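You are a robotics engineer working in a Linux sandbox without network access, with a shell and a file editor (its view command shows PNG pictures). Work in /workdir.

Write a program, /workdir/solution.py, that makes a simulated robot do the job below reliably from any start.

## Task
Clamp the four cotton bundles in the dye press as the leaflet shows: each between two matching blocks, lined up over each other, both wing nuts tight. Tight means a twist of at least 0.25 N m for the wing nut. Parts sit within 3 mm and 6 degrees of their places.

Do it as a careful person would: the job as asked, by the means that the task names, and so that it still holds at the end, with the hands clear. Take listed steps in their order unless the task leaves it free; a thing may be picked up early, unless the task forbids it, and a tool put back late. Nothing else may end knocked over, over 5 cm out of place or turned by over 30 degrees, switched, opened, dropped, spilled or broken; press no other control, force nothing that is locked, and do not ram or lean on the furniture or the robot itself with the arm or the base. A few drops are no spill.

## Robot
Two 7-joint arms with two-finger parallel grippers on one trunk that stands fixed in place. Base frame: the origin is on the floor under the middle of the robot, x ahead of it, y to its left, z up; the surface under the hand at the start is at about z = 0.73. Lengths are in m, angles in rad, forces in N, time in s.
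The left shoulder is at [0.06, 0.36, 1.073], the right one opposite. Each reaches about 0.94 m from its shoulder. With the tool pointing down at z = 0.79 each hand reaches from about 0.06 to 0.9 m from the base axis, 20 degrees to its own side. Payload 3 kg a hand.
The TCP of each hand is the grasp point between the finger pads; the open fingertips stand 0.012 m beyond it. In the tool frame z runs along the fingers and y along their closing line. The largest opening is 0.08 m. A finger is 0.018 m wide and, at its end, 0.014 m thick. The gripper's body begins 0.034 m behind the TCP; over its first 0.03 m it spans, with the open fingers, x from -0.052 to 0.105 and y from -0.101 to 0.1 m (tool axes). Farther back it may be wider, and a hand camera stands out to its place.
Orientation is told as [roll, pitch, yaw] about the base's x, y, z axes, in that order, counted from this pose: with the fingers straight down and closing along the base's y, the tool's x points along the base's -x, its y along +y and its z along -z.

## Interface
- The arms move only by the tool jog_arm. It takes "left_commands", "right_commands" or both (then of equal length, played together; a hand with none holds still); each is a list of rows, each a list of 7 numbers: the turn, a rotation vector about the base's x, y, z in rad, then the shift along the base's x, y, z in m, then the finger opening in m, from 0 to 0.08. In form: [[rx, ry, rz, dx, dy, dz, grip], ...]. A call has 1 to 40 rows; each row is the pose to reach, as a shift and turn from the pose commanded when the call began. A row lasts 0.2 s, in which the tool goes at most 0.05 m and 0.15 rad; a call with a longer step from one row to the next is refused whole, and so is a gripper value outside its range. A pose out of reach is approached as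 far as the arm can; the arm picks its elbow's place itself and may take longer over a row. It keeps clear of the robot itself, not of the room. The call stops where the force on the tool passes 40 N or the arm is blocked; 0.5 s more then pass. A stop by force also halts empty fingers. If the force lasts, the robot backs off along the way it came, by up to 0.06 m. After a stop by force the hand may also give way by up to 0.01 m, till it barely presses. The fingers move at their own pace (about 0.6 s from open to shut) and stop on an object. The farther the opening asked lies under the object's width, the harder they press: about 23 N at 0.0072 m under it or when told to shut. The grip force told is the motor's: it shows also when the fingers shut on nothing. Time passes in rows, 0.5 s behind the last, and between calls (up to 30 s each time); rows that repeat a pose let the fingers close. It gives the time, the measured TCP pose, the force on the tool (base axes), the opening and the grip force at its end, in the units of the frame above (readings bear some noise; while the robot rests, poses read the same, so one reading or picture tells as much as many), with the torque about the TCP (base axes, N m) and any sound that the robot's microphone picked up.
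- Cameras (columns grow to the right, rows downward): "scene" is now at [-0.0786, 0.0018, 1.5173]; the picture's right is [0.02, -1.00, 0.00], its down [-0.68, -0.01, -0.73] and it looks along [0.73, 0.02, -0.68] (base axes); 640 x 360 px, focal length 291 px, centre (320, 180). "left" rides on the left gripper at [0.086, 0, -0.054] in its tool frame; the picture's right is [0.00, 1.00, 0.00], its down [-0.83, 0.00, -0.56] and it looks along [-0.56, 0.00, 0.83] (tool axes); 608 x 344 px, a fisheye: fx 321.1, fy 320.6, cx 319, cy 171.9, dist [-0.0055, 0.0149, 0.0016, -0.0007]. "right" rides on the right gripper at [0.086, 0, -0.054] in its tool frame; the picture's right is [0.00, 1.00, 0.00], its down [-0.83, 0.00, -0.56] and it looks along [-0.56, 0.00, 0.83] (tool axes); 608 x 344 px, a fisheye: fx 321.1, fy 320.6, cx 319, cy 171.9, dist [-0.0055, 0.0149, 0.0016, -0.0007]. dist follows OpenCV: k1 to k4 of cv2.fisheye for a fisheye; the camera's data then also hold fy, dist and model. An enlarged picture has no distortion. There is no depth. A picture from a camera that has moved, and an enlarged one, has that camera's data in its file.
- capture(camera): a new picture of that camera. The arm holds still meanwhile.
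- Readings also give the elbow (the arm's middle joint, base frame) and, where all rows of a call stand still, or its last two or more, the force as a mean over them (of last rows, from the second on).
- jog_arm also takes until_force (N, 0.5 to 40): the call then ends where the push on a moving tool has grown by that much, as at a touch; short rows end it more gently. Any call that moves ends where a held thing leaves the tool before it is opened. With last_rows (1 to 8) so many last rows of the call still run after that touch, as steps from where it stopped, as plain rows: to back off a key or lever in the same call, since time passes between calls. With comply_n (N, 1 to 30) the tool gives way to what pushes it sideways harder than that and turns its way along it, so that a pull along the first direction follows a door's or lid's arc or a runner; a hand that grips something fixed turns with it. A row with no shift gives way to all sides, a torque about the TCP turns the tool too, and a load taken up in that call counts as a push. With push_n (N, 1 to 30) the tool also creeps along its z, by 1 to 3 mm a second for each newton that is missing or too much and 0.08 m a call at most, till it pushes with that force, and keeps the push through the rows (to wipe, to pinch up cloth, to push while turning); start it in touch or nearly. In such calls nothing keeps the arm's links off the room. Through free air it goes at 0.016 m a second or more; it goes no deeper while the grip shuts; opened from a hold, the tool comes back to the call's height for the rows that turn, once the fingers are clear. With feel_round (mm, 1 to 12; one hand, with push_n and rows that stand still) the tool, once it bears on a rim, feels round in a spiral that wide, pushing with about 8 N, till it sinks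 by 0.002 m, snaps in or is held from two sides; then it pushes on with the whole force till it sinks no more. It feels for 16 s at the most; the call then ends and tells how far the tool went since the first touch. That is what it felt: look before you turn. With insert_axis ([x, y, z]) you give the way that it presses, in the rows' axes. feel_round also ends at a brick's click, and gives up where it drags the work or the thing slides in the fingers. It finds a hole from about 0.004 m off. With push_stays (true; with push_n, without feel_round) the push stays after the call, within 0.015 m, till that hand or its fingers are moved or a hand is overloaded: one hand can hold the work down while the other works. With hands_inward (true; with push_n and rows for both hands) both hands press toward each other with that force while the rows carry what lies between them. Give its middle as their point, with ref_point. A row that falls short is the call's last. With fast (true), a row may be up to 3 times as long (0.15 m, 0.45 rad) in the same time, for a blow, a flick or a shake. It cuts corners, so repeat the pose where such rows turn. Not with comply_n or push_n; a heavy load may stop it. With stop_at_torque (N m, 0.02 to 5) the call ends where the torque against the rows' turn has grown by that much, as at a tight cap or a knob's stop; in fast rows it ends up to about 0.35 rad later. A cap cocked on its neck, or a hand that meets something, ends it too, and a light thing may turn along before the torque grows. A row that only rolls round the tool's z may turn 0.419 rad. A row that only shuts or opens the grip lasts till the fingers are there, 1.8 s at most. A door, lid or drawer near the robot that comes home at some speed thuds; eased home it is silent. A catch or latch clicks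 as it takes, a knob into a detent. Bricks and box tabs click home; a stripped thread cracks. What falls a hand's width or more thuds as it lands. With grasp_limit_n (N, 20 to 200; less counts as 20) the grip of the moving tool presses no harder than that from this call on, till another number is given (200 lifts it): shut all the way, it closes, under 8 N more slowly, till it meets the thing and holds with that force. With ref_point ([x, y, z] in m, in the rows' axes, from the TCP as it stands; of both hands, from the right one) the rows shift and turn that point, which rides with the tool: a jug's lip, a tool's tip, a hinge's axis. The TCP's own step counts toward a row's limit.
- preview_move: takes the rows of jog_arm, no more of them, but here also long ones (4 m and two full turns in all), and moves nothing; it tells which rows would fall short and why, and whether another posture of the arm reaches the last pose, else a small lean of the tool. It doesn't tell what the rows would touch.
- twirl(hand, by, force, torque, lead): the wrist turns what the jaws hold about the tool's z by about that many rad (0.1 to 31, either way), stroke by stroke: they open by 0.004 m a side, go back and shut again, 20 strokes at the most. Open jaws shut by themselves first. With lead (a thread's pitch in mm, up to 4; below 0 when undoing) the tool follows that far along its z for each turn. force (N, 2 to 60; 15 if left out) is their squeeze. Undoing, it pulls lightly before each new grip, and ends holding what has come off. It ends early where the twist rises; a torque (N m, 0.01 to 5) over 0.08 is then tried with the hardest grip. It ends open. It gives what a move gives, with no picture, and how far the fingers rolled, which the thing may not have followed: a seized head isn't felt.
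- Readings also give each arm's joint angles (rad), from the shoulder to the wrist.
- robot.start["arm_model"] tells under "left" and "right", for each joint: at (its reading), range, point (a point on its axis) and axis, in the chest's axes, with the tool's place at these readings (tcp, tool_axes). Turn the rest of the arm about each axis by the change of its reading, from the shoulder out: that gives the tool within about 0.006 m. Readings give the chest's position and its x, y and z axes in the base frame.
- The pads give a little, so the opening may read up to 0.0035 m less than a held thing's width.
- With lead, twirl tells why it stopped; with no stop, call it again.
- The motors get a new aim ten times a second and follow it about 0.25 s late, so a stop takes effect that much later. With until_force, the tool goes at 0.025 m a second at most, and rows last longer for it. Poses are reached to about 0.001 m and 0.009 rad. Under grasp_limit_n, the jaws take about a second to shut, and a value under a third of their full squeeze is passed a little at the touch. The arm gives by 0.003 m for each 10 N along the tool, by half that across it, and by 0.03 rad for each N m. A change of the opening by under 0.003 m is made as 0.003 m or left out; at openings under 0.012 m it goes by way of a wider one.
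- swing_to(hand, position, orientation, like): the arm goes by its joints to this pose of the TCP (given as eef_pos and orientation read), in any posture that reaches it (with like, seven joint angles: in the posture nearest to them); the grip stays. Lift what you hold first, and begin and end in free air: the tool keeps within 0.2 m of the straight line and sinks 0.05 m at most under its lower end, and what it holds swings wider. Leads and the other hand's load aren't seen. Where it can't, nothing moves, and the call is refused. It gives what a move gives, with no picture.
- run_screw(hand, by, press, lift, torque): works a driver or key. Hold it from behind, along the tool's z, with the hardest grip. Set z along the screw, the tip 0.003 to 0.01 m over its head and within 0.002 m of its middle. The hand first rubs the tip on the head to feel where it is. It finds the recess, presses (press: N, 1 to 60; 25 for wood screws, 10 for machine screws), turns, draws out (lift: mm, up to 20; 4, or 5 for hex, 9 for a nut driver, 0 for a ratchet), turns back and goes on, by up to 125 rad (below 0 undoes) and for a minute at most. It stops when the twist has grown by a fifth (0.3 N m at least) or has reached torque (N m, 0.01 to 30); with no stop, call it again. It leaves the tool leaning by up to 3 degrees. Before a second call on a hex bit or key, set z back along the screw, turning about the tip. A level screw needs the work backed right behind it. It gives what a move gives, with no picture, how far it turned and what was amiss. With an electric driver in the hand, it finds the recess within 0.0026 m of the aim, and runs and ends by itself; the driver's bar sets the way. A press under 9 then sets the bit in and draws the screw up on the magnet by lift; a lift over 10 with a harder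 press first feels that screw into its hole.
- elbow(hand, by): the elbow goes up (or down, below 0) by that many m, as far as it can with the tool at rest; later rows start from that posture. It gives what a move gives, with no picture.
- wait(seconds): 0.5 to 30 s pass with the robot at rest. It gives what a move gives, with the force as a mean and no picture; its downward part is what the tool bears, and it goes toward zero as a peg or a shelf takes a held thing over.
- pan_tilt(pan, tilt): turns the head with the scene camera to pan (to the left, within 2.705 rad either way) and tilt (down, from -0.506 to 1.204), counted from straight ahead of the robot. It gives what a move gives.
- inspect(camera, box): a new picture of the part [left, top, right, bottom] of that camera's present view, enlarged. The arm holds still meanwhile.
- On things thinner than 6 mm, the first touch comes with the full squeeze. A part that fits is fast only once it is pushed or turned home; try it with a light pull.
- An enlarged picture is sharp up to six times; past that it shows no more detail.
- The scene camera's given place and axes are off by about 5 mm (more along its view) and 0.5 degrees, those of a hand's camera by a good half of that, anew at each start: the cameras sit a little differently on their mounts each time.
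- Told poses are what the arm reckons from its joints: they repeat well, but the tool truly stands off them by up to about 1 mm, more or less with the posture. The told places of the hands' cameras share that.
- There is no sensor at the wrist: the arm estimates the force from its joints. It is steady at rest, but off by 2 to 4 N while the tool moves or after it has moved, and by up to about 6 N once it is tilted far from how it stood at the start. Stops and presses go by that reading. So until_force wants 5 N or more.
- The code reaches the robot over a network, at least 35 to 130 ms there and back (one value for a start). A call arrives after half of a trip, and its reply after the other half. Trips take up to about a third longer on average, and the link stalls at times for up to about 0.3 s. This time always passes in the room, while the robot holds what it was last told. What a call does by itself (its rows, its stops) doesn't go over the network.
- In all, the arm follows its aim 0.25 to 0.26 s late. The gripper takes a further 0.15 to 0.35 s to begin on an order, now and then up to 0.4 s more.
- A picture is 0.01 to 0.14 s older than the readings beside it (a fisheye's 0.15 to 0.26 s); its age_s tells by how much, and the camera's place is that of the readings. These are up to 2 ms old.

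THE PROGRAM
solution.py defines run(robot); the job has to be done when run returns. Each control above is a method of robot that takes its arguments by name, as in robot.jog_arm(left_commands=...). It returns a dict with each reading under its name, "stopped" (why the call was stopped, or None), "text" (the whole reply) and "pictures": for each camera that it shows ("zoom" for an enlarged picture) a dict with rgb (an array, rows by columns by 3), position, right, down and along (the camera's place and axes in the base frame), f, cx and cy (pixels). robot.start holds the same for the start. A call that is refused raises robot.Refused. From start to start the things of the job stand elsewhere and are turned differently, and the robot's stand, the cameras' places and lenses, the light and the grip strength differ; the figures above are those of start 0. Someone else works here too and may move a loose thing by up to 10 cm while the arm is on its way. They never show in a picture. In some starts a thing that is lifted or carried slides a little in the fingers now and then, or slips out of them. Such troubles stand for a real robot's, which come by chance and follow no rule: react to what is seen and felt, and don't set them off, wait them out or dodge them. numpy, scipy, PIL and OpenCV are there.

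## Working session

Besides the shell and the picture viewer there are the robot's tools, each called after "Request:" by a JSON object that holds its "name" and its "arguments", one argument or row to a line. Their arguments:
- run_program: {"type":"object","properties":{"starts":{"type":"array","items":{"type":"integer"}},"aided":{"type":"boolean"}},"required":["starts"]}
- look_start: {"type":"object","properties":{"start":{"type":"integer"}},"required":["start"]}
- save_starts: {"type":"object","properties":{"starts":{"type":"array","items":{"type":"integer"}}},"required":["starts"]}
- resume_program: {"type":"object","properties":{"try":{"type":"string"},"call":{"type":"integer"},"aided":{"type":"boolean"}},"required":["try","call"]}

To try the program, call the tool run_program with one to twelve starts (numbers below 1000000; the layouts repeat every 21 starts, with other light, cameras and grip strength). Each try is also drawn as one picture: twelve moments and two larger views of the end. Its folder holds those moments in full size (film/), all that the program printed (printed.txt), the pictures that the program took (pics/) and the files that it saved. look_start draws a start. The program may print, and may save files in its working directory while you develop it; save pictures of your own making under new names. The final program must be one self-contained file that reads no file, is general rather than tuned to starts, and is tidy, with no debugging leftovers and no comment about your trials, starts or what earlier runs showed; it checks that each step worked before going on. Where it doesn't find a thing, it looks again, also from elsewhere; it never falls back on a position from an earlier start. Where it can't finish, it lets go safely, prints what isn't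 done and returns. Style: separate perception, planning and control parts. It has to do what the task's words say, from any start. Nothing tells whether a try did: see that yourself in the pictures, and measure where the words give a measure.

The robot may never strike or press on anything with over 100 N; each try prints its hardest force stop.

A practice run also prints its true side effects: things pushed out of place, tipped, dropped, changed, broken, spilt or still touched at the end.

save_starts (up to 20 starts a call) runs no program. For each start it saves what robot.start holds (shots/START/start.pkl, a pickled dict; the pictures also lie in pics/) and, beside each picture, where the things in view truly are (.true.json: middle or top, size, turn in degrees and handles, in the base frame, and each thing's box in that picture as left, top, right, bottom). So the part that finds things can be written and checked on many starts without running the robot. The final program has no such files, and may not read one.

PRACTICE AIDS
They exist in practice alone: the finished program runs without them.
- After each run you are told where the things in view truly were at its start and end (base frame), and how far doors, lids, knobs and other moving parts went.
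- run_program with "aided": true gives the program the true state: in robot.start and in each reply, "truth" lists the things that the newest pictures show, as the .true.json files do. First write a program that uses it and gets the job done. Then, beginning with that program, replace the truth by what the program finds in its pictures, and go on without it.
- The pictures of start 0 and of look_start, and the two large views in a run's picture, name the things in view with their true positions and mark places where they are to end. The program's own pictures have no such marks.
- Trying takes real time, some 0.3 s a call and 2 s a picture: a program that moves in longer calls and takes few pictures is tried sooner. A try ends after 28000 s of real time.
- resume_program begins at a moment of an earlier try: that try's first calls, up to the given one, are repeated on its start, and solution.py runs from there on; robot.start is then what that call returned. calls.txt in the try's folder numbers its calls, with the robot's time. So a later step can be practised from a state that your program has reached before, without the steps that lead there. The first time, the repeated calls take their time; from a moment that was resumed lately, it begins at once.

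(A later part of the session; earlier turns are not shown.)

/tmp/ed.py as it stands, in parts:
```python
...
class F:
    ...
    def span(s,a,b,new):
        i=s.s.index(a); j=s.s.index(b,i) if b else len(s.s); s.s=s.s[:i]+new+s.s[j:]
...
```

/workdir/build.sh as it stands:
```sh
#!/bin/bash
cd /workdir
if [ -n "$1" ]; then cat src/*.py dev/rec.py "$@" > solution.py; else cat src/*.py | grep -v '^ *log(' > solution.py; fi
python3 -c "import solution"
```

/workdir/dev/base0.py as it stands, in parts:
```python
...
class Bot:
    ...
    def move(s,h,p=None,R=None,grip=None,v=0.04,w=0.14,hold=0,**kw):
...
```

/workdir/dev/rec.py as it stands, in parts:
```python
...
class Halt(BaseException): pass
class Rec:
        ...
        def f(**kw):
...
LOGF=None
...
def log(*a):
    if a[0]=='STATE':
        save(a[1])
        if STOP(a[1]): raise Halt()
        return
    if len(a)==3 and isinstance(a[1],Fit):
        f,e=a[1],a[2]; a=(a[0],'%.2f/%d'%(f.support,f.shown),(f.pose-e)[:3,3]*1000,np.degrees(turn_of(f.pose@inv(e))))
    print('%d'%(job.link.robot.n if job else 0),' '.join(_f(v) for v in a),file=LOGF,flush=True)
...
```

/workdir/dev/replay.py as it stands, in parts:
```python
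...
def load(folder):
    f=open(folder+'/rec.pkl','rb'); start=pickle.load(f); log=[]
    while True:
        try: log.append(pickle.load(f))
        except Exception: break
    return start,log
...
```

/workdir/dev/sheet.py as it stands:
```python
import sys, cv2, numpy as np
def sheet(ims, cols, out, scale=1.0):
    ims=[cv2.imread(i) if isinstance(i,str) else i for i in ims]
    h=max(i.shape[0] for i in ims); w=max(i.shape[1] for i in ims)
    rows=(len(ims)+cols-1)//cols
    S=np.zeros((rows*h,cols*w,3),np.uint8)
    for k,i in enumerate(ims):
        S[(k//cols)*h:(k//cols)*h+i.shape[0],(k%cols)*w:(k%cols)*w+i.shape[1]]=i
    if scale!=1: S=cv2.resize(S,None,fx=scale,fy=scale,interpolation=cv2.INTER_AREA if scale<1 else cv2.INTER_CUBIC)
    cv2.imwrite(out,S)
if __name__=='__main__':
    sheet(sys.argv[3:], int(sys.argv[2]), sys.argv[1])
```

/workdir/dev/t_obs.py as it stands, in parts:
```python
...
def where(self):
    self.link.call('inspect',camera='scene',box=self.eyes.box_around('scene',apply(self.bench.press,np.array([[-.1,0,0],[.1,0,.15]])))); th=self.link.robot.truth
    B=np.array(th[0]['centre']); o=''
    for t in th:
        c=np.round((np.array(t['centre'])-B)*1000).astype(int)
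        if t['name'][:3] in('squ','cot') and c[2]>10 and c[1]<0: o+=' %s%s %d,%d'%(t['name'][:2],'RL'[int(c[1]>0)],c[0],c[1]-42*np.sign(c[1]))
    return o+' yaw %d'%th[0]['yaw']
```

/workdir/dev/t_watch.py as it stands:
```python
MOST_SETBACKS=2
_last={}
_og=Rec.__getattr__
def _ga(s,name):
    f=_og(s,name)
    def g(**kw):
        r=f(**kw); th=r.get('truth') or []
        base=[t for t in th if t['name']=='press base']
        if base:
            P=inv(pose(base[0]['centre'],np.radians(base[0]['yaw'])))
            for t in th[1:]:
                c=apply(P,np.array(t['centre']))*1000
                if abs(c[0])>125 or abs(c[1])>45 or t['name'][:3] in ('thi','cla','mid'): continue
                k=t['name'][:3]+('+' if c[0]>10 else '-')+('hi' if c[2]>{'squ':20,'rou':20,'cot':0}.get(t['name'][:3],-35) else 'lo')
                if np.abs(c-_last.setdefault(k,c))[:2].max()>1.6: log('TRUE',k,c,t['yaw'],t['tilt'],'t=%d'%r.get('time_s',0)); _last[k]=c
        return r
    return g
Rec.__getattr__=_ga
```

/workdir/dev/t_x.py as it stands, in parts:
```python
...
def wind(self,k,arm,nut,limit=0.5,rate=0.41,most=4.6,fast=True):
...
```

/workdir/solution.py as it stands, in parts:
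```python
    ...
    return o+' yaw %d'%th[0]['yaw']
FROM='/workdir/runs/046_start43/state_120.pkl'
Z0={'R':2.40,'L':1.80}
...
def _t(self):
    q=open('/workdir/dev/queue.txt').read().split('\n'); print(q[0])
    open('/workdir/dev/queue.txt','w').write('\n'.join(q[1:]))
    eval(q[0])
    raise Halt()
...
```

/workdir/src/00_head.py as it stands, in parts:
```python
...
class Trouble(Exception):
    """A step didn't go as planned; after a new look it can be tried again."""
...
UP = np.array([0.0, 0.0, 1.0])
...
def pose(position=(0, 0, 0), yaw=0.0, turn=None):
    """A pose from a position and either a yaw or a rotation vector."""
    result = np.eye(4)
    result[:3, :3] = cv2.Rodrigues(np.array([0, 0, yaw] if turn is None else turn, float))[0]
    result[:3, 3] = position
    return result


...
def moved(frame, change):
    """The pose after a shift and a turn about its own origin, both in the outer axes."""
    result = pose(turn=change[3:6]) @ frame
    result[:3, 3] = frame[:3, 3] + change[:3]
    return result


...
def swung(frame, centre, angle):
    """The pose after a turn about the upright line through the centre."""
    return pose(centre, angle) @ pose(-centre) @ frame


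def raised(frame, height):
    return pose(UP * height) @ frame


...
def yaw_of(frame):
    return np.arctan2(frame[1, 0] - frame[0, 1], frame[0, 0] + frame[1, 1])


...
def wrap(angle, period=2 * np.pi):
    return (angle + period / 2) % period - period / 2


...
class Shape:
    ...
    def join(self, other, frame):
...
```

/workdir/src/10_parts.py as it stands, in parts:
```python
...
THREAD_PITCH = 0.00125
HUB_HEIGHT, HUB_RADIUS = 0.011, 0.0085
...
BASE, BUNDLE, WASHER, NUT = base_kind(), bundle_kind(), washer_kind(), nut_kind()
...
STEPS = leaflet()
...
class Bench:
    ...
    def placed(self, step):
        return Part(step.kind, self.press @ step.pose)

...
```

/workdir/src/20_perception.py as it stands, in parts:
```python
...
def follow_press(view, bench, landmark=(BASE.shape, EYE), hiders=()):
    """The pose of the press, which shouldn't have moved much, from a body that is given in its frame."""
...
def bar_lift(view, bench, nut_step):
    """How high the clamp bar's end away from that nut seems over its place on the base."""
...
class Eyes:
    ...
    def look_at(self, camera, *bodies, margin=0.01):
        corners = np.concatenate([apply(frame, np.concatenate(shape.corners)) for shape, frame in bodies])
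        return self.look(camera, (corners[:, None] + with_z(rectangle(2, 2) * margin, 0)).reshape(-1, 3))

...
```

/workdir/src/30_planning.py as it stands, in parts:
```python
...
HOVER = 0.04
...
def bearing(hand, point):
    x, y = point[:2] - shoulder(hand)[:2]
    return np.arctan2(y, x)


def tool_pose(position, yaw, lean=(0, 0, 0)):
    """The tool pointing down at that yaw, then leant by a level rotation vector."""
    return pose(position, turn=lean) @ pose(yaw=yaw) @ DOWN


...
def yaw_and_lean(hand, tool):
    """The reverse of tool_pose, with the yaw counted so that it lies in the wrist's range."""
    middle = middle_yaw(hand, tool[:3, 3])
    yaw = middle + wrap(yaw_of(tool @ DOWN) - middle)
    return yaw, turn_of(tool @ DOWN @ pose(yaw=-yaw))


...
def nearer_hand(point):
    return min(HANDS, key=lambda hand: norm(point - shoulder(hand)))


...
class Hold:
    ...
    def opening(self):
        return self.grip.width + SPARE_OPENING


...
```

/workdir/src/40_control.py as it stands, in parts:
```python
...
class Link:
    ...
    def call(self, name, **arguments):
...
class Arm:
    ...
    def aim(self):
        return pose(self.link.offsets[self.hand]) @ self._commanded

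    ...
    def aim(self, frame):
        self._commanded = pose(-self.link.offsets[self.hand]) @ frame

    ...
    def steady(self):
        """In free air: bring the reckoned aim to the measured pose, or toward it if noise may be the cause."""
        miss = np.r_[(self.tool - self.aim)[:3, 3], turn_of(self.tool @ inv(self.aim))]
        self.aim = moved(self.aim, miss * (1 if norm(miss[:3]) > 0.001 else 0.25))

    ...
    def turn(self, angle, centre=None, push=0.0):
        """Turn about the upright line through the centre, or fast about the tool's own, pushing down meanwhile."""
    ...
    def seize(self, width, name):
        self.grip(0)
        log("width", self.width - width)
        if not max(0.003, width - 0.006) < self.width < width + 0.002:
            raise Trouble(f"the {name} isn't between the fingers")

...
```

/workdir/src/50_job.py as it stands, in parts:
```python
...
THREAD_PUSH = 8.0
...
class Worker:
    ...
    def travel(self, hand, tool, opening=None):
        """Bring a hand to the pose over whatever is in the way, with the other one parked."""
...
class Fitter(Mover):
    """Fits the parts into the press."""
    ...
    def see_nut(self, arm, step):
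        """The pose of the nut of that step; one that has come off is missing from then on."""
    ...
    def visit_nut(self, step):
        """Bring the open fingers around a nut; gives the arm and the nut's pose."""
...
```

```bash
cd /workdir
grep -n "seated\|bar_lift\|idle_torques\|\.twist\|deque\|FINE_TURN" src/*.py; grep -n "def bar_lift" -B2 -A22 src/20_perception.py; grep -n "def find_nut" -A22 src/20_perception.py; sed -n 1,104p src/50_job.py; cat dev/ed.py
```

```text
src/00_head.py:7:from collections import Counter, deque
src/10_parts.py:244:    seated: list = field(default_factory=list)  # the nuts that bear on their washers
src/20_perception.py:453:def bar_lift(view, bench, nut_step):
src/40_control.py:46:        self.idle_torques = deque([0.0], maxlen=9)  # the readings are offset, and scatter from move to move
src/40_control.py:74:        return self.torque - np.median(self.idle_torques)
src/50_job.py:7:FINE_TURN = 0.12
src/50_job.py:287:        arm.idle_torques.append(arm.torque)
src/50_job.py:293:            log("twist", "%.2f %.2f" % (share, arm.twist), (arm.tool - arm.aim)[:3, 3] * 1000)
src/50_job.py:294:            if arm.twist > most_twist:
src/50_job.py:298:        arm.idle_torques.append(arm.torque)
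src/50_job.py:323:            return bar_lift(self.eyes.look_at("scene", self.bench.press_body), self.bench, step)
src/50_job.py:330:            nut, twist = self.stroke(arm, nut, np.pi / 2, 4 * FINE_TURN)
src/50_job.py:345:            nut, twist = self.stroke(arm, nut, FINE_TURN if in_a_row else np.pi / 2, 2 * FINE_TURN, 0.75 * TIGHT)
src/50_job.py:358:            if step not in self.bench.seated:
src/50_job.py:360:                self.bench.seated.append(step)
src/50_job.py:365:            in_a_row = in_a_row + 1 if self.stroke(arm, nut, np.pi / 2, FINE_TURN)[1] > TIGHT else 0
451-
452-
453:def bar_lift(view, bench, nut_step):
454-    """How high the clamp bar's end away from that nut seems over its place on the base."""
455-    toward_nut = bench.press @ pose(yaw=np.pi * (nut_step.pose[0, 3] < 0))
456-    rest = Shape(0).box((-0.06, 0.2), (-0.06, 0.06), (-0.01, 0.2)), toward_nut
457-    parts = [bench.base, *map(bench.placed, bench.stack)]
458-
459-    def rise(part):
460-        hiders = [rest, *(other.body for other in parts if other is not part)]
461-        fit = locate(view, part.kind.shape, [part.pose], 0.005, UPRIGHT, hiders, np.array([UP, 0 * UP]))
462-        if fit.support < 0.4:
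463-            raise Trouble(f"the end of the {part.kind.name} can't be made out")
464-        log("rise", fit, part.pose)
465-        return (fit.pose - part.pose)[2, 3]
466-
467-    return rise(next(part for part in parts if part.kind is BAR)) - rise(parts[0])
468-
469-
470-def shows_all_bundles(view, bench):
471-    """Whether the closed press shows cloth, which is less yellow than the board, at the side of each bundle."""
472-    def coolness(step):
473-        part = bench.placed(step)
474-        side = np.sign(apply(inv(part.pose), view.eye)[1]) * step.kind.outline[:, 1].max()
475-        points = grid(np.linspace(-0.02, 0.02, 9), [side], np.linspace(0.3, 0.7, 3) * step.kind.height)
426:def find_nut(view, seat, hiders=()):
427-    """The pose of the nut on the rod over that seat; None if there is none."""
428-    guesses = swivelled(raised(seat, 0.005), np.arange(24) * np.pi / 24)
429-    fit = locate(view, NUT.shape, guesses, 0.008, ON_THREAD, hiders, np.array([UP, 0.2 * view.pose[:3, 0]]), tries=4)
430-    log("nut", fit, seat)
431-    return fit.pose if is_found(NUT, fit) else None
432-
433-
434-def check_tops(view, bench, slack, others=()):
435-    """Take the uppermost parts off the stack that the view shows to be gone or out of place."""
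436-    for step in bench.tops:
437-        part, hiders = bench.placed(step), [bench.without(step).press_body, *others]
438-        if step.kind is NUT or len(view.outline(*part.body, hiders)[0]) < 0.25 * len(step.kind.shape.points):
439-            continue
440-        fit = refine(view, *part.body, 0.002, ASKEW, hiders)
441-        if fit.support < 0.8:
442-            farther = locate(view, step.kind.shape, swivelled(part.pose, np.arange(-3, 4) * 0.1), 0.012, ASKEW, hiders)
443-            fit = farther if farther.support > fit.support + 0.1 else fit
444-        miss = inv(part.pose) @ fit.pose
445-        log("top", fit, part.pose)
446-        if is_found(step.kind, fit) and (norm(miss[:3, 3]) > 0.0022 + slack or norm(turn_of(miss)) > 0.07 + 20 * slack):
447-            bench.stack.remove(step)
448-            bench.loose.append(Part(step.kind, levelled(fit.pose) if tilt_of(fit.pose) < 0.04 else fit.pose))
# ======================================================================================
# The job
# ======================================================================================

NUDGES = [(0, 0, 0), (0, 0, 0), (0.0012, 0, 0), (-0.0012, 0, 0), (0, 0.0012, 0), (0, -0.0012, 0)]
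THREAD_PUSH = 8.0
FINE_TURN = 0.12
TIGHT = 0.38  # N m: well over the twist asked, under what would turn the press on the mat
MOST_SETBACKS, MOST_ACTIONS = 8, 30  # for one step of the leaflet


class Worker:
    """The robot at the bench: it moves its hands about and keeps track of where things are."""

    def __init__(self, robot):
        self.link = Link(robot)
        self.eyes = Eyes(self.link)
        self.arms = {hand: Arm(self.link, hand) for hand in HANDS}
        self.bench = Bench()

    def travel(self, hand, tool, opening=None):
        """Bring a hand to the pose over whatever is in the way, with the other one parked."""
        arm = self.arms[hand]
        for other in self.arms.values():
            if other is not arm or (arm.elbow_is_aside and not arm.load):
                other.park()
        arm.opening = arm.opening if opening is None else opening
        waypoints = route(hand, arm.aim, tool, max(arm.width, arm.opening), arm.load, self.bench.surroundings())
        try:
            arm.move(*waypoints, step=0.045 if tilt_of(tool @ DOWN) < 0.3 else 0.02)
        except Trouble:
            if arm.load is None or arm.is_holding:
                self.bench.snags.append(tool)
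            raise
        arm.steady()
        return arm

    def clear_hands(self):
        """Put back what is held, let go and park both arms."""
        self.link.come_to_rest()
        for arm in self.arms.values():
            if arm.load and arm.is_holding:
                with suppress(Trouble):
                    self.travel(arm.hand, raised(arm.load.taken_at, HOVER))
                    arm.feel(raised(arm.load.taken_at, 0.001))
            arm.load = None
            if arm.is_holding:
                arm.grip(arm.width + SPARE_OPENING + 0.003)
        for arm in self.arms.values():
            arm.park()

    def take_stock(self):
        self.clear_hands()
        if self.eyes.are_calibrated:
            self.review_press()
        else:
            self.get_bearings()
        self.seek_missing()

    def get_bearings(self):
        """Find the mat and the press, and calibrate all cameras on them."""
        sights = [self.eyes.sight_mat()]
        self.bench = Bench(sights[0].place)
        self.seek_missing()
        press = self.bench.press
        if press is None:
            raise Trouble("the press isn't in view")
        for hand in HANDS:
            for turn in (1.2, -0.4):
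                self.travel(hand, lookout(hand, press[:3, 3], turn), MAX_OPENING)
                sights.append(self.eyes.sight(hand, BASE.shape, press))
            sights.append(self.eyes.sight_pads(hand))
        self.clear_hands()
        self.bench = Bench(*self.eyes.calibrate(sights + [self.eyes.sight("scene", BASE.shape, press)]))

    def review_press(self):
        """Measure anew where the press stands and whether its uppermost parts are in place."""
        bench = self.bench
        hand = min(HANDS, key=lambda hand: norm((self.arms[hand].aim - bench.press)[:3, 3]))
        self.travel(hand, lookout(hand, bench.press[:3, 3], -0.4, height=0.38), MAX_OPENING)
        bench.press = find_press(self.eyes.look_at(hand, bench.press_body, margin=0.08), bench)
        view = self.eyes.look_at(hand, bench.press_body)
        bench.press = follow_press(view, bench)
        check_tops(view, bench, 0.0005)

    def seek_missing(self):
        """Survey the bench with the scene camera, then with the hands' cameras while something is missing."""
        bench, wanted = self.bench, self.bench.missing
        self.clear_hands()
        self.eyes.survey("scene", bench)
        for turn, hand, aside in product((0, 1.4, 2.6), HANDS[::-1], (0.06, 0.33)):
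            if not bench.missing or (BASE in wanted and BASE not in bench.missing):
                return
            log("missing", [kind.name for kind in bench.missing])
            spot = apply(bench.mat, (0.04 * (turn - 1.4), aside * SIDE[hand], 0))
            self.travel(hand, lookout(hand, spot, turn), MAX_OPENING)
            self.eyes.survey(hand, bench)
            if bench.missing and BASE not in wanted and turn and aside < 0.1:
                view = self.eyes.look_at(hand, bench.press_body)
                for stray in filter(None, (find_stray(view, kind, bench) for kind in bench.missing)):
                    bench.add(stray)


class Mover(Worker):
def sub(s,a,b):
    assert a in s,a
    return s.replace(a,b)
class F:
    def __init__(s,n):
        import glob
        s.p=glob.glob('/workdir/src/%s*'%n)[0] if '/' not in n else n
    def __enter__(s): s.s=open(s.p).read(); return s
    def __call__(s,a,b):
        assert s.s.count(a)==1,(s.s.count(a),a); s.s=s.s.replace(a,b)
    def span(s,a,b,new):
        i=s.s.index(a); j=s.s.index(b,i) if b else len(s.s); s.s=s.s[:i]+new+s.s[j:]
    def __exit__(s,e,*a):
        if e is None: open(s.p,'w').write(s.s)
```

```bash
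cd /workdir && cp -r src /workdir/dev/src_before_wind && PYTHONPATH=dev python3 - <<'E'
from ed import F
with F('00') as f: f('from collections import Counter, deque','from collections import Counter')
with F('10') as f: f("    seated: list = field(default_factory=list)  # the nuts that bear on their washers\n","")
with F('20') as f: f.span("def bar_lift(","def shows_all_bundles","")
with F('40') as f:
    f("        self.idle_torques = deque([0.0], maxlen=9)  # the readings are offset, and scatter from move to move\n","")
    f("""    @property
    def twist(self):
        return self.torque - np.median(self.idle_torques)

""","")
    f("""    def grip(self, opening):
""",'''    def wind(self, angle, torque):
        """In one go: shut the fingers, turn clockwise and open them again.

        Where the torque stops that, they stay shut, and this gives the angle reached; else None.
        """
        start = self.aim
        rows = [[0, 0, -float(share), 0, 0, 0, 0] for share in np.linspace(0, angle, 2 + int(angle / 0.41))]
        rows.append([*rows[-1][:6], self.opening])
        reply = self.link.call("jog_arm", **{self.hand + "_commands": rows}, stop_at_torque=torque, fast=True)
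        if not reply["stopped"]:
            self.aim = swung(start, start[:3, 3], -angle)
            return None
        self.aim, self.opening = self.tool, 0.0
        if "torque" not in reply["stopped"]:
            raise Trouble(reply["stopped"])
        return angle / 2 + wrap(yaw_of(start @ inv(self.tool)) - angle / 2)

    def grip(self, opening):
''')
with F('50') as f:
    f("""FINE_TURN = 0.12
TIGHT = 0.38  # N m: well over the twist asked, under what would turn the press on the mat
""","""NUT_OPENING = 0.05
TIGHT = 0.34  # N m: well over the twist asked
STALL = 0.58  # N m with the wrist's own friction: under what would turn the press on the mat
JUST_CLEAR = 0.0004  # a nut's height over its seat
""")
    f.span("    def visit_nut(","    def sees_all_bundles",'''    def visit_nut(self, step):
        """Bring the open fingers over a nut; gives the arm and the nut's pose."""
        bench = self.bench
        axis = bench.placed(step).pose[:3, 3]
        hand = nearer_hand(axis)
        arm = self.travel(hand, tool_pose(axis + UP * 0.06, bearing(hand, axis)), NUT_OPENING)
        bench.press = follow_press(self.eyes.look_at(hand, bench.press_body), bench)
        nut = self.see_nut(arm, step)
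        arm.move(raised(plan_stroke(hand, nut)[0], 0.03))
        return arm, nut

    def reach_hub(self, arm, nut, angle):
        """Set the open fingers around a nut's hub; gives how much of the clockwise angle they can turn from there."""
        start, angle = plan_stroke(arm.hand, nut, angle)
        arm.move(pose((start - arm.aim)[:3, 3]) @ arm.aim)
        arm.turn(yaw_and_lean(arm.hand, start)[0] - yaw_and_lean(arm.hand, arm.aim)[0])
        arm.steady()
        return angle

    def push_on(self, arm, nut):
        """Turn a nut under a push, for it to take the thread."""
        angle = self.reach_hub(arm, nut, np.pi)
        arm.seize(2 * HUB_RADIUS, NUT.name)
        arm.turn(-angle, push=THREAD_PUSH)
        arm.grip(NUT_OPENING)

    def leave_nut(self, arm, test):
        """Let go of a nut, after a test if asked. Gives the twist that it withstood, which falls away on opening."""
        if test:
            arm.turn(-0.12)
        torque = arm.torque
        arm.grip(NUT_OPENING)
        log("withstood", test, "%.2f" % (torque - arm.torque))
        return (torque - arm.torque) * test

    def screw_down(self, step, height):
        """Turn a nut down to that height over its seat or till it resists; gives its twist if it did so at once."""
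        arm, nut = self.visit_nut(step)
        seat, last_seen, twist = self.bench.placed(step).pose[2, 3], nut, 0.0
        for count in range(1, 31):
            angle = min(np.pi, 2 * np.pi * (nut[2, 3] - seat - height) / THREAD_PITCH)
            if angle < 0.2:
                break
            angle = self.reach_hub(arm, nut, angle)
            reached = arm.wind(angle, STALL)
            log("wind", arm.hand, "%.2f %.2f" % ((nut[2, 3] - seat) * 1000, angle), reached and "%.2f" % reached)
            if reached is not None:
                twist = self.leave_nut(arm, test=count == 1 and reached < 0.7)
                break
            nut = screwed(nut, angle)
            if count % 3 == 0:
                seen = self.see_nut(arm, step)
                if seen[2, 3] > last_seen[2, 3] - 0.0006:
                    if seen[2, 3] - seat > 0.004:
                        self.push_on(arm, seen)
                    nut = seen = self.see_nut(arm, step)
                nut, last_seen = pose((*nut[:2, 3], (nut + seen)[2, 3] / 2), yaw_of(seen)), seen
        else:
            raise Trouble("the wing nut doesn't run down its thread")
        arm.move(raised(arm.aim, HOVER))
        return twist

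    def tighten(self):
        """Bring one nut just over its washer, then tighten both in turn till each is still tight after the other.

        The bar has to come down level and the clamping has to be brisk: a pile that is held only lightly creeps away.
        """
        nuts = [step for step in STEPS if step.kind is NUT]
        self.screw_down(nuts[1], JUST_CLEAR)
        in_a_row = 0
        for step in nuts * 8:
            in_a_row = in_a_row + 1 if self.screw_down(step, -np.inf) > TIGHT else 0
            if in_a_row == 2:
                return
        raise Trouble("the wing nuts don't get tight")

''')
with F('30') as f:
    f('''def plan_stroke(''','''def screwed(nut, angle):
    """A nut's pose after that clockwise turn on its thread."""
    return moved(nut, (0, 0, -THREAD_PITCH * angle / (2 * np.pi), 0, 0, -angle))


def plan_stroke(''')
E
grep -n "^STEPS" -B3 -A22 src/10_parts.py; grep -n "def yaw_of" -A4 src/00_head.py;  grep -n "def wrap" -A4 src/00_head.py; grep -n "def moved" -A6 src/00_head.py; grep -n "UPRIGHT" src/*.py
```

```text
220-    return steps
221-
222-
223:STEPS = leaflet()
224-
225-
226-def past_mat(mat, points):
227-    """How far points lie beyond the edge of the mat; below 0 on it."""
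228-    return box_gap(apply(inv(mat), points)[..., :2], MAT_SIZE / 2)
229-
230-
231-@cache
232-def press_shape(steps):
233-    return joined([(BASE.shape, EYE)] + [step.body for step in steps])
234-
235-
236-@dataclass
237-class Bench:
238-    """What is known of the things on the table."""
239-    mat: np.ndarray = None
240-    press: np.ndarray = None
241-    stack: list = field(default_factory=list)  # the steps that are done
242-    loose: list = field(default_factory=list)
243-    snags: list = field(default_factory=list)  # tool poses that an arm failed to get to
244-
245-    @property
74:def yaw_of(frame):
75-    return np.arctan2(frame[1, 0] - frame[0, 1], frame[0, 0] + frame[1, 1])
76-
77-
78-def tilt_of(frame):
86:def wrap(angle, period=2 * np.pi):
87-    return (angle + period / 2) % period - period / 2
88-
89-
90-def unit(vectors):
46:def moved(frame, change):
47-    """The pose after a shift and a turn about its own origin, both in the outer axes."""
48-    result = pose(turn=change[3:6]) @ frame
49-    result[:3, 3] = frame[:3, 3] + change[:3]
50-    return result
51-
52-
src/20_perception.py:177:UPRIGHT = (0, 0, 0.005, 0, 0, 0)
```

```bash
cd /workdir && sed -i '/^UPRIGHT = /d' src/20_perception.py && sed -n 205,221p src/10_parts.py && cat > dev/t_x.py <<'E'
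_sd=Fitter.screw_down; _tg=Fitter.tighten
def sd(self,step,height):
    tw=_sd(self,step,height); print('RL'[int(step.pose[0,3]<0)],'%.2f'%tw,where(self),end=' |'); return tw
Fitter.screw_down=sd
def _t(self):
    try: _tg(self)
    finally: print(); LOGF.flush(); print(' '.join(l.split(None,2)[2].strip().replace('left','L').replace('right','R').replace(' None','')+';' for l in open('log.txt') if ' wind ' in l))
    raise Halt()
Fitter.tighten=_t
_main=main
def main(robot):
    q=open('/workdir/dev/queue.txt').read().split('\n'); print(q[0])
    open('/workdir/dev/queue.txt','w').write('\n'.join(q[1:]))
    exec(q[0],globals()); _main(robot)
S43='/workdir/runs/046_start43/state_120.pkl'
E
python3 - <<'E'
s=open('/workdir/dev/t_obs.py').read()
s=s.replace("o+=' %s%s %d,%d'%(t['name'][:2],'RL'[int(c[1]>0)],c[0],c[1]-42*np.sign(c[1]))","o+=' %s%d,%d'%(t['name'][0],c[0],c[1]-42*np.sign(c[1]))").replace("' yaw %d'","' y%d'")
open('/workdir/dev/t_obs.py','w').write(s)
E
printf 'FROM=S43;JUST_CLEAR=0.0004\nFROM=S43;JUST_CLEAR=0.0010\n' > dev/queue.txt
./build.sh dev/t_watch.py dev/t_obs.py dev/t_x.py
```

```text
def leaflet():
    """The parts in the leaflet's order, each with its place in the frame of the press base."""
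    steps, z = [], BASE_TOP
    for blocks, cover in (((TRIANGLE, HEXAGON), BOARD), ((ROUND, SQUARE), BAR)):
        z -= POCKET_DEPTH
        for pair in (blocks, (BUNDLE, BUNDLE), blocks):
            steps += [Part(kind, pose((x, 0, z))) for kind, x in zip(pair, (-POCKET_X, POCKET_X))]
            z += pair[0].height
        steps.append(Part(cover, pose((0, 0, z))))
        z += cover.height
    for kind in (WASHER, NUT):
        steps += [Part(kind, pose((x, 0, z))) for x in (-ROD_X, ROD_X)]
        z += kind.height
    return steps
```

Request:
{"name": "resume_program", "arguments": {
  "try": "046_start43",
  "call": 740,
  "aided": true
}}

```text
start 43: the program ran to its end; ended at 1508 s after 204 calls; force stops 0; side effects: none; picture: runs/056_start43/film.png
truly, at the start (base frame, m): press base middle [0.72, 0.054, 0.817], turned -90.0 degrees; middle board middle [0.778, 0.355, 0.745], turned -90.0 degrees; clamp bar middle [0.782, -0.245, 0.746], turned -90.0 degrees; triangle block middle [0.592, 0.302, 0.746], turned -90.0 degrees; triangle block middle [0.682, 0.223, 0.746], turned -120.0 degrees; cotton bundle middle [0.587, -0.187, 0.748], turned -96.0 degrees; hexagon block middle [0.677, 0.459, 0.746], turned -65.0 degrees; hexagon block middle [0.588, 0.38, 0.746], turned -95.0 degrees; cotton bundle middle [0.588, -0.287, 0.748], turned -92.0 degrees; round block middle [0.678, 0.303, 0.746], turned -40.0 degrees; round block middle [0.589, 0.224, 0.746], turned -70.0 degrees; cotton bundle middle [0.682, -0.186, 0.748], turned -88.0 degrees; square block middle [0.587, 0.458, 0.746], turned -15.0 degrees; square block middle [0.678, 0.381, 0.746], turned -45.0 degrees; cotton bundle middle [0.683, -0.286, 0.748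], turned -84.0 degrees; thick washer middle [0.637, -0.045, 0.743], turned 179.0 degrees
truly, at the end (base frame, m): press base middle [0.683, 0.058, 0.817], turned -112.0 degrees; middle board middle [0.683, 0.057, 0.813], turned -111.0 degrees; clamp bar middle [0.684, 0.058, 0.868], turned -112.0 degrees; triangle block middle [0.702, 0.095, 0.767], turned -112.0 degrees; triangle block middle [0.699, 0.1, 0.8], turned 8.0 degrees; cotton bundle middle [0.698, 0.095, 0.784], turned -22.0 degrees; hexagon block middle [0.668, 0.018, 0.8], turned -112.0 degrees; hexagon block middle [0.668, 0.018, 0.767], turned -112.0 degrees; cotton bundle middle [0.668, 0.019, 0.838], turned -111.0 degrees; round block middle [0.7, 0.097, 0.854], turned -61.0 degrees; round block middle [0.698, 0.097, 0.822], turned -91.0 degrees; cotton bundle middle [0.668, 0.019, 0.784], turned -111.0 degrees; square block middle [0.667, 0.019, 0.821], turned -21.0 degrees; square block middle [0.668, 0.019, 0.854], turned -22.0 degrees; cotton bundle middle [0.699, 0.095, 0.838], turned -21.0 degrees; thick washer middle [0.643, -0.044, 0.879], turned 133.0 degrees
FROM=S43;JUST_CLEAR=0.0004
R 0.00  c1,1 s1,1 y-90 |L 0.00  c1,1 s1,1 y-90 |R 0.00  c1,1 s1,1 y-90 |L 0.29  c1,1 s1,1 y-90 |R 0.18  c1,1 s1,0 y-90 |L 0.22  c1,1 s1,1 y-90 |R 0.26  c1,1 s1,0 y-90 |L -0.08  c-5,1 s-5,1 y-97 |
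R 2.45 3.14; R 1.82 3.14; R 1.20 3.14; R 0.55 0.77; L 1.81 3.14; L 1.19 3.14 2.51; R 0.26 2.37 1.22; L 0.62 3.14 0.32; R -0.06 3.14 0.37; L 0.73 3.14 0.29; R -0.27 3.14 0.40; L 0.67 3.14 0.29;
Looking again: the press isn't where it was
R 0.00  c-5,1 s-5,1 y-97 |L 0.29  c-9,2 s-9,2 y-104 |
R 2.45 3.14; R 1.82 3.14; R 1.20 3.14; R 0.55 0.77; L 1.81 3.14; L 1.19 3.14 2.51; R 0.26 2.37 1.22; L 0.62 3.14 0.32; R -0.06 3.14 0.37; L 0.73 3.14 0.29; R -0.27 3.14 0.40; L 0.67 3.14 0.29; L 0.52 2.77 0.28;
Looking again: the press isn't where it was
R 0.00  c-9,2 s-9,2 y-104 |L 0.28  c-15,3 s-15,3 y-112 |
R 2.45 3.14; R 1.82 3.14; R 1.20 3.14; R 0.55 0.77; L 1.81 3.14; L 1.19 3.14 2.51; R 0.26 2.37 1.22; L 0.62 3.14 0.32; R -0.06 3.14 0.37; L 0.73 3.14 0.29; R -0.27 3.14 0.40; L 0.67 3.14 0.29; L 0.52 2.77 0.28; L 0.48 2.49 0.27;
Looking again: the press isn't where it was
UNDONE ['tightening the wing nuts'] 18
cpu 8
```

Request:
{"name": "resume_program", "arguments": {
  "try": "046_start43",
  "call": 740,
  "aided": true
}}

```text
start 43: the program ran to its end; ended at 1467 s after 179 calls; force stops 0; side effects: none; picture: runs/057_start43/film.png
truly, at the start (base frame, m): press base middle [0.72, 0.054, 0.817], turned -90.0 degrees; middle board middle [0.778, 0.355, 0.745], turned -90.0 degrees; clamp bar middle [0.782, -0.245, 0.746], turned -90.0 degrees; triangle block middle [0.592, 0.302, 0.746], turned -90.0 degrees; triangle block middle [0.682, 0.223, 0.746], turned -120.0 degrees; cotton bundle middle [0.587, -0.187, 0.748], turned -96.0 degrees; hexagon block middle [0.677, 0.459, 0.746], turned -65.0 degrees; hexagon block middle [0.588, 0.38, 0.746], turned -95.0 degrees; cotton bundle middle [0.588, -0.287, 0.748], turned -92.0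 degrees; round block middle [0.678, 0.303, 0.746], turned -40.0 degrees; round block middle [0.589, 0.224, 0.746], turned -70.0 degrees; cotton bundle middle [0.682, -0.186, 0.748], turned -88.0 degrees; square block middle [0.587, 0.458, 0.746], turned -15.0 degrees; square block middle [0.678, 0.381, 0.746], turned -45.0 degrees; cotton bundle middle [0.683, -0.286, 0.748], turned -84.0 degrees; thick washer middle [0.637, -0.045, 0.743], turned 179.0 degrees
truly, at the end (base frame, m): press base middle [0.681, 0.056, 0.817], turned -112.0 degrees; middle board middle [0.681, 0.056, 0.813], turned -112.0 degrees; clamp bar middle [0.682, 0.057, 0.868], turned -112.0 degrees; triangle block middle [0.7, 0.093, 0.767], turned -112.0 degrees; triangle block middle [0.697, 0.098, 0.8], turned 8.0 degrees; cotton bundle middle [0.696, 0.094, 0.784], turned -22.0 degrees; hexagon block middle [0.666, 0.017, 0.8], turned -112.0 degrees; hexagon block middle [0.666, 0.017, 0.767], turned -112.0 degrees; cotton bundle middle [0.666, 0.018, 0.838], turned -112.0 degrees; round block middle [0.698, 0.096, 0.854], turned -61.0 degrees; round block middle [0.696, 0.096, 0.822], turned -91.0 degrees; cotton bundle middle [0.666, 0.018, 0.784], turned -111.0 degrees; square block middle [0.665, 0.018, 0.822], turned -21.0 degrees; square block middle [0.666, 0.018, 0.854], turned -22.0 degrees; cotton bundle middle [0.697, 0.094, 0.838], turned -21.0 degrees; thick washer middle [0.641, -0.045, 0.879], turned 133.0 degrees
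FROM=S43;JUST_CLEAR=0.0010
R 0.00  c1,1 s1,1 y-90 |L 0.00  c1,1 s1,1 y-90 |R 0.00  c1,1 s1,1 y-90 |L 0.13  c1,1 s1,1 y-90 |R 0.23  c1,1 s1,1 y-90 |L 0.08  c-5,1 s-4,1 y-97 |
R 2.42 3.14; R 1.80 3.14; R 1.17 0.86; L 1.76 3.14; L 1.14 3.14; L 0.51 3.14 0.78; R 1.04 2.28; R 0.59 3.14 0.21; L 0.42 2.48 0.23; R 0.46 2.96 0.55; L 0.40 2.24 0.28;
Looking again: the press isn't where it was
R 0.00  c-5,1 s-4,1 y-97 |L -0.07  c-10,2 s-10,1 y-105 |
R 2.42 3.14; R 1.80 3.14; R 1.17 0.86; L 1.76 3.14; L 1.14 3.14; L 0.51 3.14 0.78; R 1.04 2.28; R 0.59 3.14 0.21; L 0.42 2.48 0.23; R 0.46 2.96 0.55; L 0.40 2.24 0.28; L 0.51 1.83 0.28;
Looking again: the press isn't where it was
R 0.00  c-10,2 s-10,1 y-105 |L 0.00  c-15,4 s-15,4 y-112 |
R 2.42 3.14; R 1.80 3.14; R 1.17 0.86; L 1.76 3.14; L 1.14 3.14; L 0.51 3.14 0.78; R 1.04 2.28; R 0.59 3.14 0.21; L 0.42 2.48 0.23; R 0.46 2.96 0.55; L 0.40 2.24 0.28; L 0.51 1.83 0.28; L 0.52 3.14 0.32;
Looking again: the press isn't where it was
UNDONE ['tightening the wing nuts'] 18
cpu 7
```

```bash
cd /workdir && python3 - <<'E'
import sys; sys.path.insert(0,'dev')
from replay import *
for run in ('056','057'):
  start,log=load('runs/%s_start43'%run)
  for i,(n,kw,r) in enumerate(log):
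    if 'stop_at_torque' in kw and r['stopped']:
        h='left' if 'left_commands' in kw else 'right'
        o=h[0]+' '+r['stopped'][11:17]
        y0=log[i-1][2][h+'_orientation'][2]
        for j in (-1,0,1,2):
            q=log[i+j][2]
            if isinstance(q,str): continue
            o+=' | y%.2f T%.2f F%.0f,%.0f w%.1f'%((y0-q[h+'_orientation'][2]+1)%(2*np.pi)-1,q[h+'_ft_torque'][2],*q[h+'_contact_force'][:2],q[h+'_grip_width']*1000) if j>=0 else ' T%.2f'%q[h+'_ft_torque'][2]
        print(o)
E
```

```text
l row 8  T-0.07 | y2.51 T0.10 F1,-2 w15.3 | y2.51 T0.01 F0,-1 w50.4 | y2.51 T-0.08 F0,-0 w50.4
r row 5  T-0.03 | y1.21 T0.19 F0,0 w15.3 | y1.22 T0.05 F0,1 w50.4 | y1.22 T-0.05 F0,0 w50.4
l row 4  T-0.01 | y0.32 T-0.07 F-0,0 w15.3 | y0.43 T0.26 F0,-1 w15.3 | y0.43 T-0.03 F0,-0 w50.4
r row 4  T-0.11 | y0.37 T0.01 F0,0 w15.3 | y0.48 T0.22 F1,1 w15.3 | y0.49 T0.04 F-0,1 w50.4
l row 4  T-0.05 | y0.29 T0.07 F1,-0 w15.3 | y0.41 T0.27 F0,-1 w15.3 | y0.42 T0.05 F-0,-1 w50.4
r row 4  T-0.05 | y0.39 T-0.05 F-2,1 w15.3 | y0.51 T0.32 F-2,-0 w15.3 | y0.51 T0.06 F-0,1 w50.4
l row 4  T0.04 | y0.29 T0.03 F-1,-3 w15.8 | y0.42 T0.03 F1,-2 w15.1 | y0.42 T0.11 F1,-0 w50.2
l row 4  T-0.07 | y0.28 T0.11 F4,-2 w15.3 | y0.39 T0.32 F3,-0 w15.8 | y0.40 T0.03 F0,0 w49.8
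l row 4  T0.06 | y0.28 T0.05 F4,-3 w15.3 | y0.39 T0.28 F1,-4 w15.5 | y0.40 T0.00 F1,-2 w50.4
l row 4  T0.04 | y0.78 T0.26 F1,-1 w15.3 | y0.78 T0.05 F0,-1 w50.4 | y0.78 T-0.16 F0,-0 w50.4
r row 3  T-0.06 | y0.21 T0.11 F-1,1 w15.3 | y0.21 T-0.05 F-1,1 w50.2 | y0.22 T-0.10 F1,0 w50.2
l row 4  T-0.09 | y0.23 T0.23 F1,-2 w15.3 | y0.36 T0.16 F-1,1 w15.5 | y0.36 T0.03 F1,-1 w49.6
r row 4  T0.00 | y0.55 T0.06 F0,1 w15.3 | y0.67 T0.26 F-1,0 w15.8 | y0.67 T0.03 F-1,0 w49.8
l row 4  T0.03 | y0.28 T-0.08 F4,-2 w15.8 | y0.41 T0.04 F3,-1 w15.1 | y0.40 T-0.04 F0,-0 w50.2
l row 4  T-0.01 | y0.28 T-0.08 F1,-3 w16.2 | y0.41 T-0.07 F3,-2 w15.3 | y0.40 T0.00 F1,-0 w50.4
l row 4  T0.09 | y0.32 T-0.13 F1,-5 w15.5 | y0.43 T0.06 F2,-4 w15.1 | y0.43 T0.06 F1,-2 w50.2
```

```bash
cd /workdir
PYTHONPATH=dev python3 - <<'E'
from ed import F
with F('40') as f:
    f.span("    def wind(","    def grip(",'''    def wind(self, angle, torque):
        """In one go: shut the fingers, turn clockwise and open them again; gives whether the torque stopped the turn."""
        rows = [[0, 0, -float(share), 0, 0, 0, 0] for share in np.linspace(0, angle, 2 + int(angle / 0.41))]
        rows.append([*rows[-1][:6], self.opening])
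        reply = self.link.call("jog_arm", **{self.hand + "_commands": rows}, stop_at_torque=torque, fast=True)
        if not reply["stopped"]:
            self.aim = swung(self.aim, self.aim[:3, 3], -angle)
            return False
        self.aim = self.tool
        self.grip(self.opening)
        if "torque" not in reply["stopped"]:
            raise Trouble(reply["stopped"])
        return True

''')
with F('10') as f: f("    snags: list","    clamping: list = field(default_factory=list)  # the nuts that have been turned till they resisted\n    snags: list")
with F('50') as f:
    f("TIGHT = 0.34 ","TIGHT = 0.37 ")
    f("JUST_CLEAR = 0.0004","JUST_CLEAR = 0.0006")
    f.span("    def leave_nut(","    def sees_all_bundles",'''    def screw_down(self, step, height=-np.inf):
        """Turn a nut down in half turns, to that height over its seat or till it resists."""
        arm, nut = self.visit_nut(step)
        seat, last_seen = self.bench.placed(step).pose[2, 3], nut
        for count in range(1, 31):
            angle = min(np.pi, 2 * np.pi * (nut[2, 3] - seat - height) / THREAD_PITCH)
            if angle < 0.2:
                break
            angle = self.reach_hub(arm, nut, angle)
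            log("wind", arm.hand, "%.2f %.2f" % ((nut[2, 3] - seat) * 1000, angle))
            if arm.wind(angle, STALL):
                self.bench.clamping.append(step)
                break
            nut = screwed(nut, angle)
            if count % 3 == 0:
                seen = self.see_nut(arm, step)
                if seen[2, 3] > last_seen[2, 3] - 0.0006:
                    if seen[2, 3] - seat > 0.004:
                        self.push_on(arm, seen)
                    nut = seen = self.see_nut(arm, step)
                nut, last_seen = pose((*nut[:2, 3], (nut + seen)[2, 3] / 2), yaw_of(seen)), seen
        else:
            raise Trouble("the wing nut doesn't run down its thread")
        arm.move(raised(arm.aim, HOVER))

    def is_tight(self, step):
        """Try a nut in small steps; its twist is what falls away as the fingers open."""
        arm, nut = self.visit_nut(step)
        self.reach_hub(arm, nut, 1.0)
        idle = arm.torque
        arm.seize(2 * HUB_RADIUS, NUT.name)
        for angle in (0.24, 0.12, 0.12, 0.12, 0.12, 0.12):
            arm.turn(-angle)
            log("twist", "%.2f" % (arm.torque - idle))
            if arm.torque - idle > 1.2 * TIGHT:
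                break
        torque = arm.torque
        arm.grip(NUT_OPENING)
        twist = torque - (idle + arm.torque) / 2
        log("withstood", "%.2f" % twist)
        arm.move(raised(arm.aim, HOVER))
        return twist > TIGHT

    def tighten(self):
        """Bring one nut just over its washer, clamp with the other one and then with the first, and try both.

        The bar has to come down level and the clamping has to be brisk: a pile that is held only lightly creeps away.
        """
        bench, nuts = self.bench, [step for step in STEPS if step.kind is NUT]
        if not bench.clamping:
            self.screw_down(nuts[1], JUST_CLEAR)
        for _ in range(5):
            for step in nuts:
                if step not in bench.clamping:
                    self.screw_down(step)
            bench.clamping = [step for step in nuts if self.is_tight(step)]
            if bench.clamping == nuts:
                return
        raise Trouble("the wing nuts don't get tight")

''')
E
cat > dev/t_x.py <<'E'
_sd=Fitter.screw_down; _tg=Fitter.tighten; _it=Fitter.is_tight
def sd(self,step,*a):
    _sd(self,step,*a); print('RL'[int(step.pose[0,3]<0)],where(self),end=' |')
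def it(self,step):
    r=_it(self,step); print('RL'[int(step.pose[0,3]<0)],r,where(self),end=' |'); return r
Fitter.screw_down=sd; Fitter.is_tight=it
def _t(self):
    _tg(self); print(); LOGF.flush(); print(' '.join(l.split(None,1)[1].strip().replace('wind left','L').replace('wind right','R').replace(' 3.14','').replace('twist ','t').replace('withstood ','=')+';' for l in open('log.txt') if l.split()[1] in('wind','twist','withstood')))
    raise Halt()
Fitter.tighten=_t
_main=main
def main(robot):
    q=open('/workdir/dev/queue.txt').read().split('\n'); print(q[0])
    open('/workdir/dev/queue.txt','w').write('\n'.join(q[1:]))
    exec(q[0],globals()); _main(robot)
S43='/workdir/runs/046_start43/state_120.pkl'
E
printf 'FROM=S43\nFROM=S43;JUST_CLEAR=0.0001\n' > dev/queue.txt
./build.sh dev/t_watch.py dev/t_obs.py dev/t_x.py; cat runs/044_start49/printed.txt runs/044_start49/log.txt; cat runs/044_start48/printed.txt; tail -32 runs/044_start48/log.txt | cut -c1-170
```

```text
Looking again: the mat with the parts isn't in view
Looking again: the mat with the parts isn't in view
Looking again: the mat with the parts isn't in view
Looking again: the mat with the parts isn't in view
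UNDONE ['fitting a triangle block'] 0
cpu 1
15 TROUBLE the mat with the parts isn't in view 
26 TROUBLE the mat with the parts isn't in view 
37 TROUBLE the mat with the parts isn't in view 
48 TROUBLE the mat with the parts isn't in view 
Looking again: stopped in row 15 (left hand): the held thing left the tool; the commanded pose is now the measured one
Looking again: no way to get the square block to its place
Looking again: no way to get the square block to its place
Looking again: no way to get the square block to its place
UNDONE ['fitting a square block'] 12
cpu 85
463 top 0.95/240 [0.2 -0.1 0.0] [0.1 -0.6 -0.0]
463 top 0.98/104 [-0.9 0.5 -0.0] [0.2 0.1 -0.1]
463 top 1.00/92 [-0.6 1.5 -0.0] [0.3 0.2 -0.5]
465 lowered 0.5 [-0.5 2.0 4.5]
469 top 0.95/243 [0.4 -0.3 0.0] [0.1 -0.6 -0.2]
469 top 1.00/101 [-0.5 1.3 -0.0] [0.2 0.1 -0.6]
469 ACTION MOUNT 12 square block left g0 (0.799 0.526 0.730 y-59 t0)->(0.714 -0.072 0.847 y-93 t0)
472 seen 1.00/90 [-0.3 0.6 -0.0] [0.0 0.0 0.1]
475 width -0.8
477 seen 0.97/62 [0.0 -0.2 -0.0] [0.0 0.0 -0.3]
477 seen 1.00/63 [0.3 -0.3 -0.4] [0.5 0.1 0.4]
479 stop stopped in row 15 (left hand): the held thing left the tool; the commanded pose is now the measured one heard: thud
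479 TROUBLE stopped in row 15 (left hand): the held thing left the tool; the commanded pose is now the measured one 
485 whole press 0.87/975 [-0.0 -0.2 -0.1] [0.0 0.0 -0.1]
486 press 0.95/286 [-0.6 -0.0 -0.1] [0.0 -0.0 0.1]
486 top 0.97/254 [0.5 -0.0 -0.0] [0.0 -0.4 -0.0]
486 top 1.00/130 [0.9 2.1 -0.0] [0.3 0.6 -0.3]
490 scene square block 1.00/90 [743.4 134.9 739.0] [-0.0 0.0 9.7]
490 ACTION None
490 TROUBLE no way to get the square block to its place 
493 whole press 0.88/974 [0.9 0.1 0.1] [0.0 0.0 -0.1]
494 press 0.97/286 [-0.6 0.0 -0.1] [0.0 -0.0 0.1]
494 top 0.99/254 [0.5 -0.1 -0.0] [0.0 -0.4 -0.0]
494 top 1.00/130 [0.9 2.0 -0.0] [0.2 0.6 -0.2]
497 ACTION None
497 TROUBLE no way to get the square block to its place 
500 whole press 0.87/975 [0.5 -0.3 0.1] [0.0 0.0 -0.1]
501 press 0.95/286 [-0.8 0.0 0.1] [0.0 -0.0 0.1]
501 top 0.98/254 [0.6 -0.1 -0.0] [0.1 -0.4 0.0]
501 top 1.00/130 [1.0 2.1 -0.0] [0.2 0.6 -0.4]
504 ACTION None
504 TROUBLE no way to get the square block to its place 
```

Request:
{"name": "resume_program", "arguments": {
  "try": "046_start43",
  "call": 740,
  "aided": true
}}

```text
start 43: the program ran to its end; ended at 1323 s after 88 calls; force stops 0; side effects: none; picture: runs/058_start43/film.png
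truly, at the start (base frame, m): press base middle [0.72, 0.054, 0.817], turned -90.0 degrees; middle board middle [0.778, 0.355, 0.745], turned -90.0 degrees; clamp bar middle [0.782, -0.245, 0.746], turned -90.0 degrees; triangle block middle [0.592, 0.302, 0.746], turned -90.0 degrees; triangle block middle [0.682, 0.223, 0.746], turned -120.0 degrees; cotton bundle middle [0.587, -0.187, 0.748], turned -96.0 degrees; hexagon block middle [0.677, 0.459, 0.746], turned -65.0 degrees; hexagon block middle [0.588, 0.38, 0.746], turned -95.0 degrees; cotton bundle middle [0.588, -0.287, 0.748], turned -92.0 degrees; round block middle [0.678, 0.303, 0.746], turned -40.0 degrees; round block middle [0.589, 0.224, 0.746], turned -70.0 degrees; cotton bundle middle [0.682, -0.186, 0.748], turned -88.0 degrees; square block middle [0.587, 0.458, 0.746], turned -15.0 degrees; square block middle [0.678, 0.381, 0.746], turned -45.0 degrees; cotton bundle middle [0.683, -0.286, 0.748], turned -84.0 degrees; thick washer middle [0.637, -0.045, 0.743], turned 179.0 degrees
truly, at the end (base frame, m): press base middle [0.72, 0.054, 0.817], turned -90.0 degrees; middle board middle [0.72, 0.054, 0.813], turned -90.0 degrees; clamp bar middle [0.721, 0.055, 0.868], turned -90.0 degrees; triangle block middle [0.724, 0.096, 0.767], turned -90.0 degrees; triangle block middle [0.72, 0.099, 0.8], turned 30.0 degrees; cotton bundle middle [0.721, 0.095, 0.784], turned 0.0 degrees; hexagon block middle [0.721, 0.012, 0.8], turned -90.0 degrees; hexagon block middle [0.721, 0.012, 0.767], turned -90.0 degrees; cotton bundle middle [0.72, 0.013, 0.838], turned -90.0 degrees; round block middle [0.721, 0.097, 0.855], turned -40.0 degrees; round block middle [0.72, 0.096, 0.822],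 turned -70.0 degrees; cotton bundle middle [0.72, 0.013, 0.784], turned -90.0 degrees; square block middle [0.72, 0.013, 0.822], turned 0.0 degrees; square block middle [0.721, 0.013, 0.854], turned 0.0 degrees; cotton bundle middle [0.721, 0.095, 0.838], turned 0.0 degrees; thick washer middle [0.721, -0.055, 0.879], turned 155.0 degrees
FROM=S43
R  c1,1 s1,1 y-90 |L  c1,1 s1,1 y-90 |R  c0,1 s1,0 y-90 |L True  c0,1 s1,1 y-90 |R True  c0,1 s1,1 y-90 |
R 2.39; R 1.77; R 1.14 2.72; R 0.66 0.31; L 1.73; L 1.10; R 0.44; t0.26; t0.81; =0.84; t0.24; t0.52; =0.46;
halted at 18
cpu 3
```

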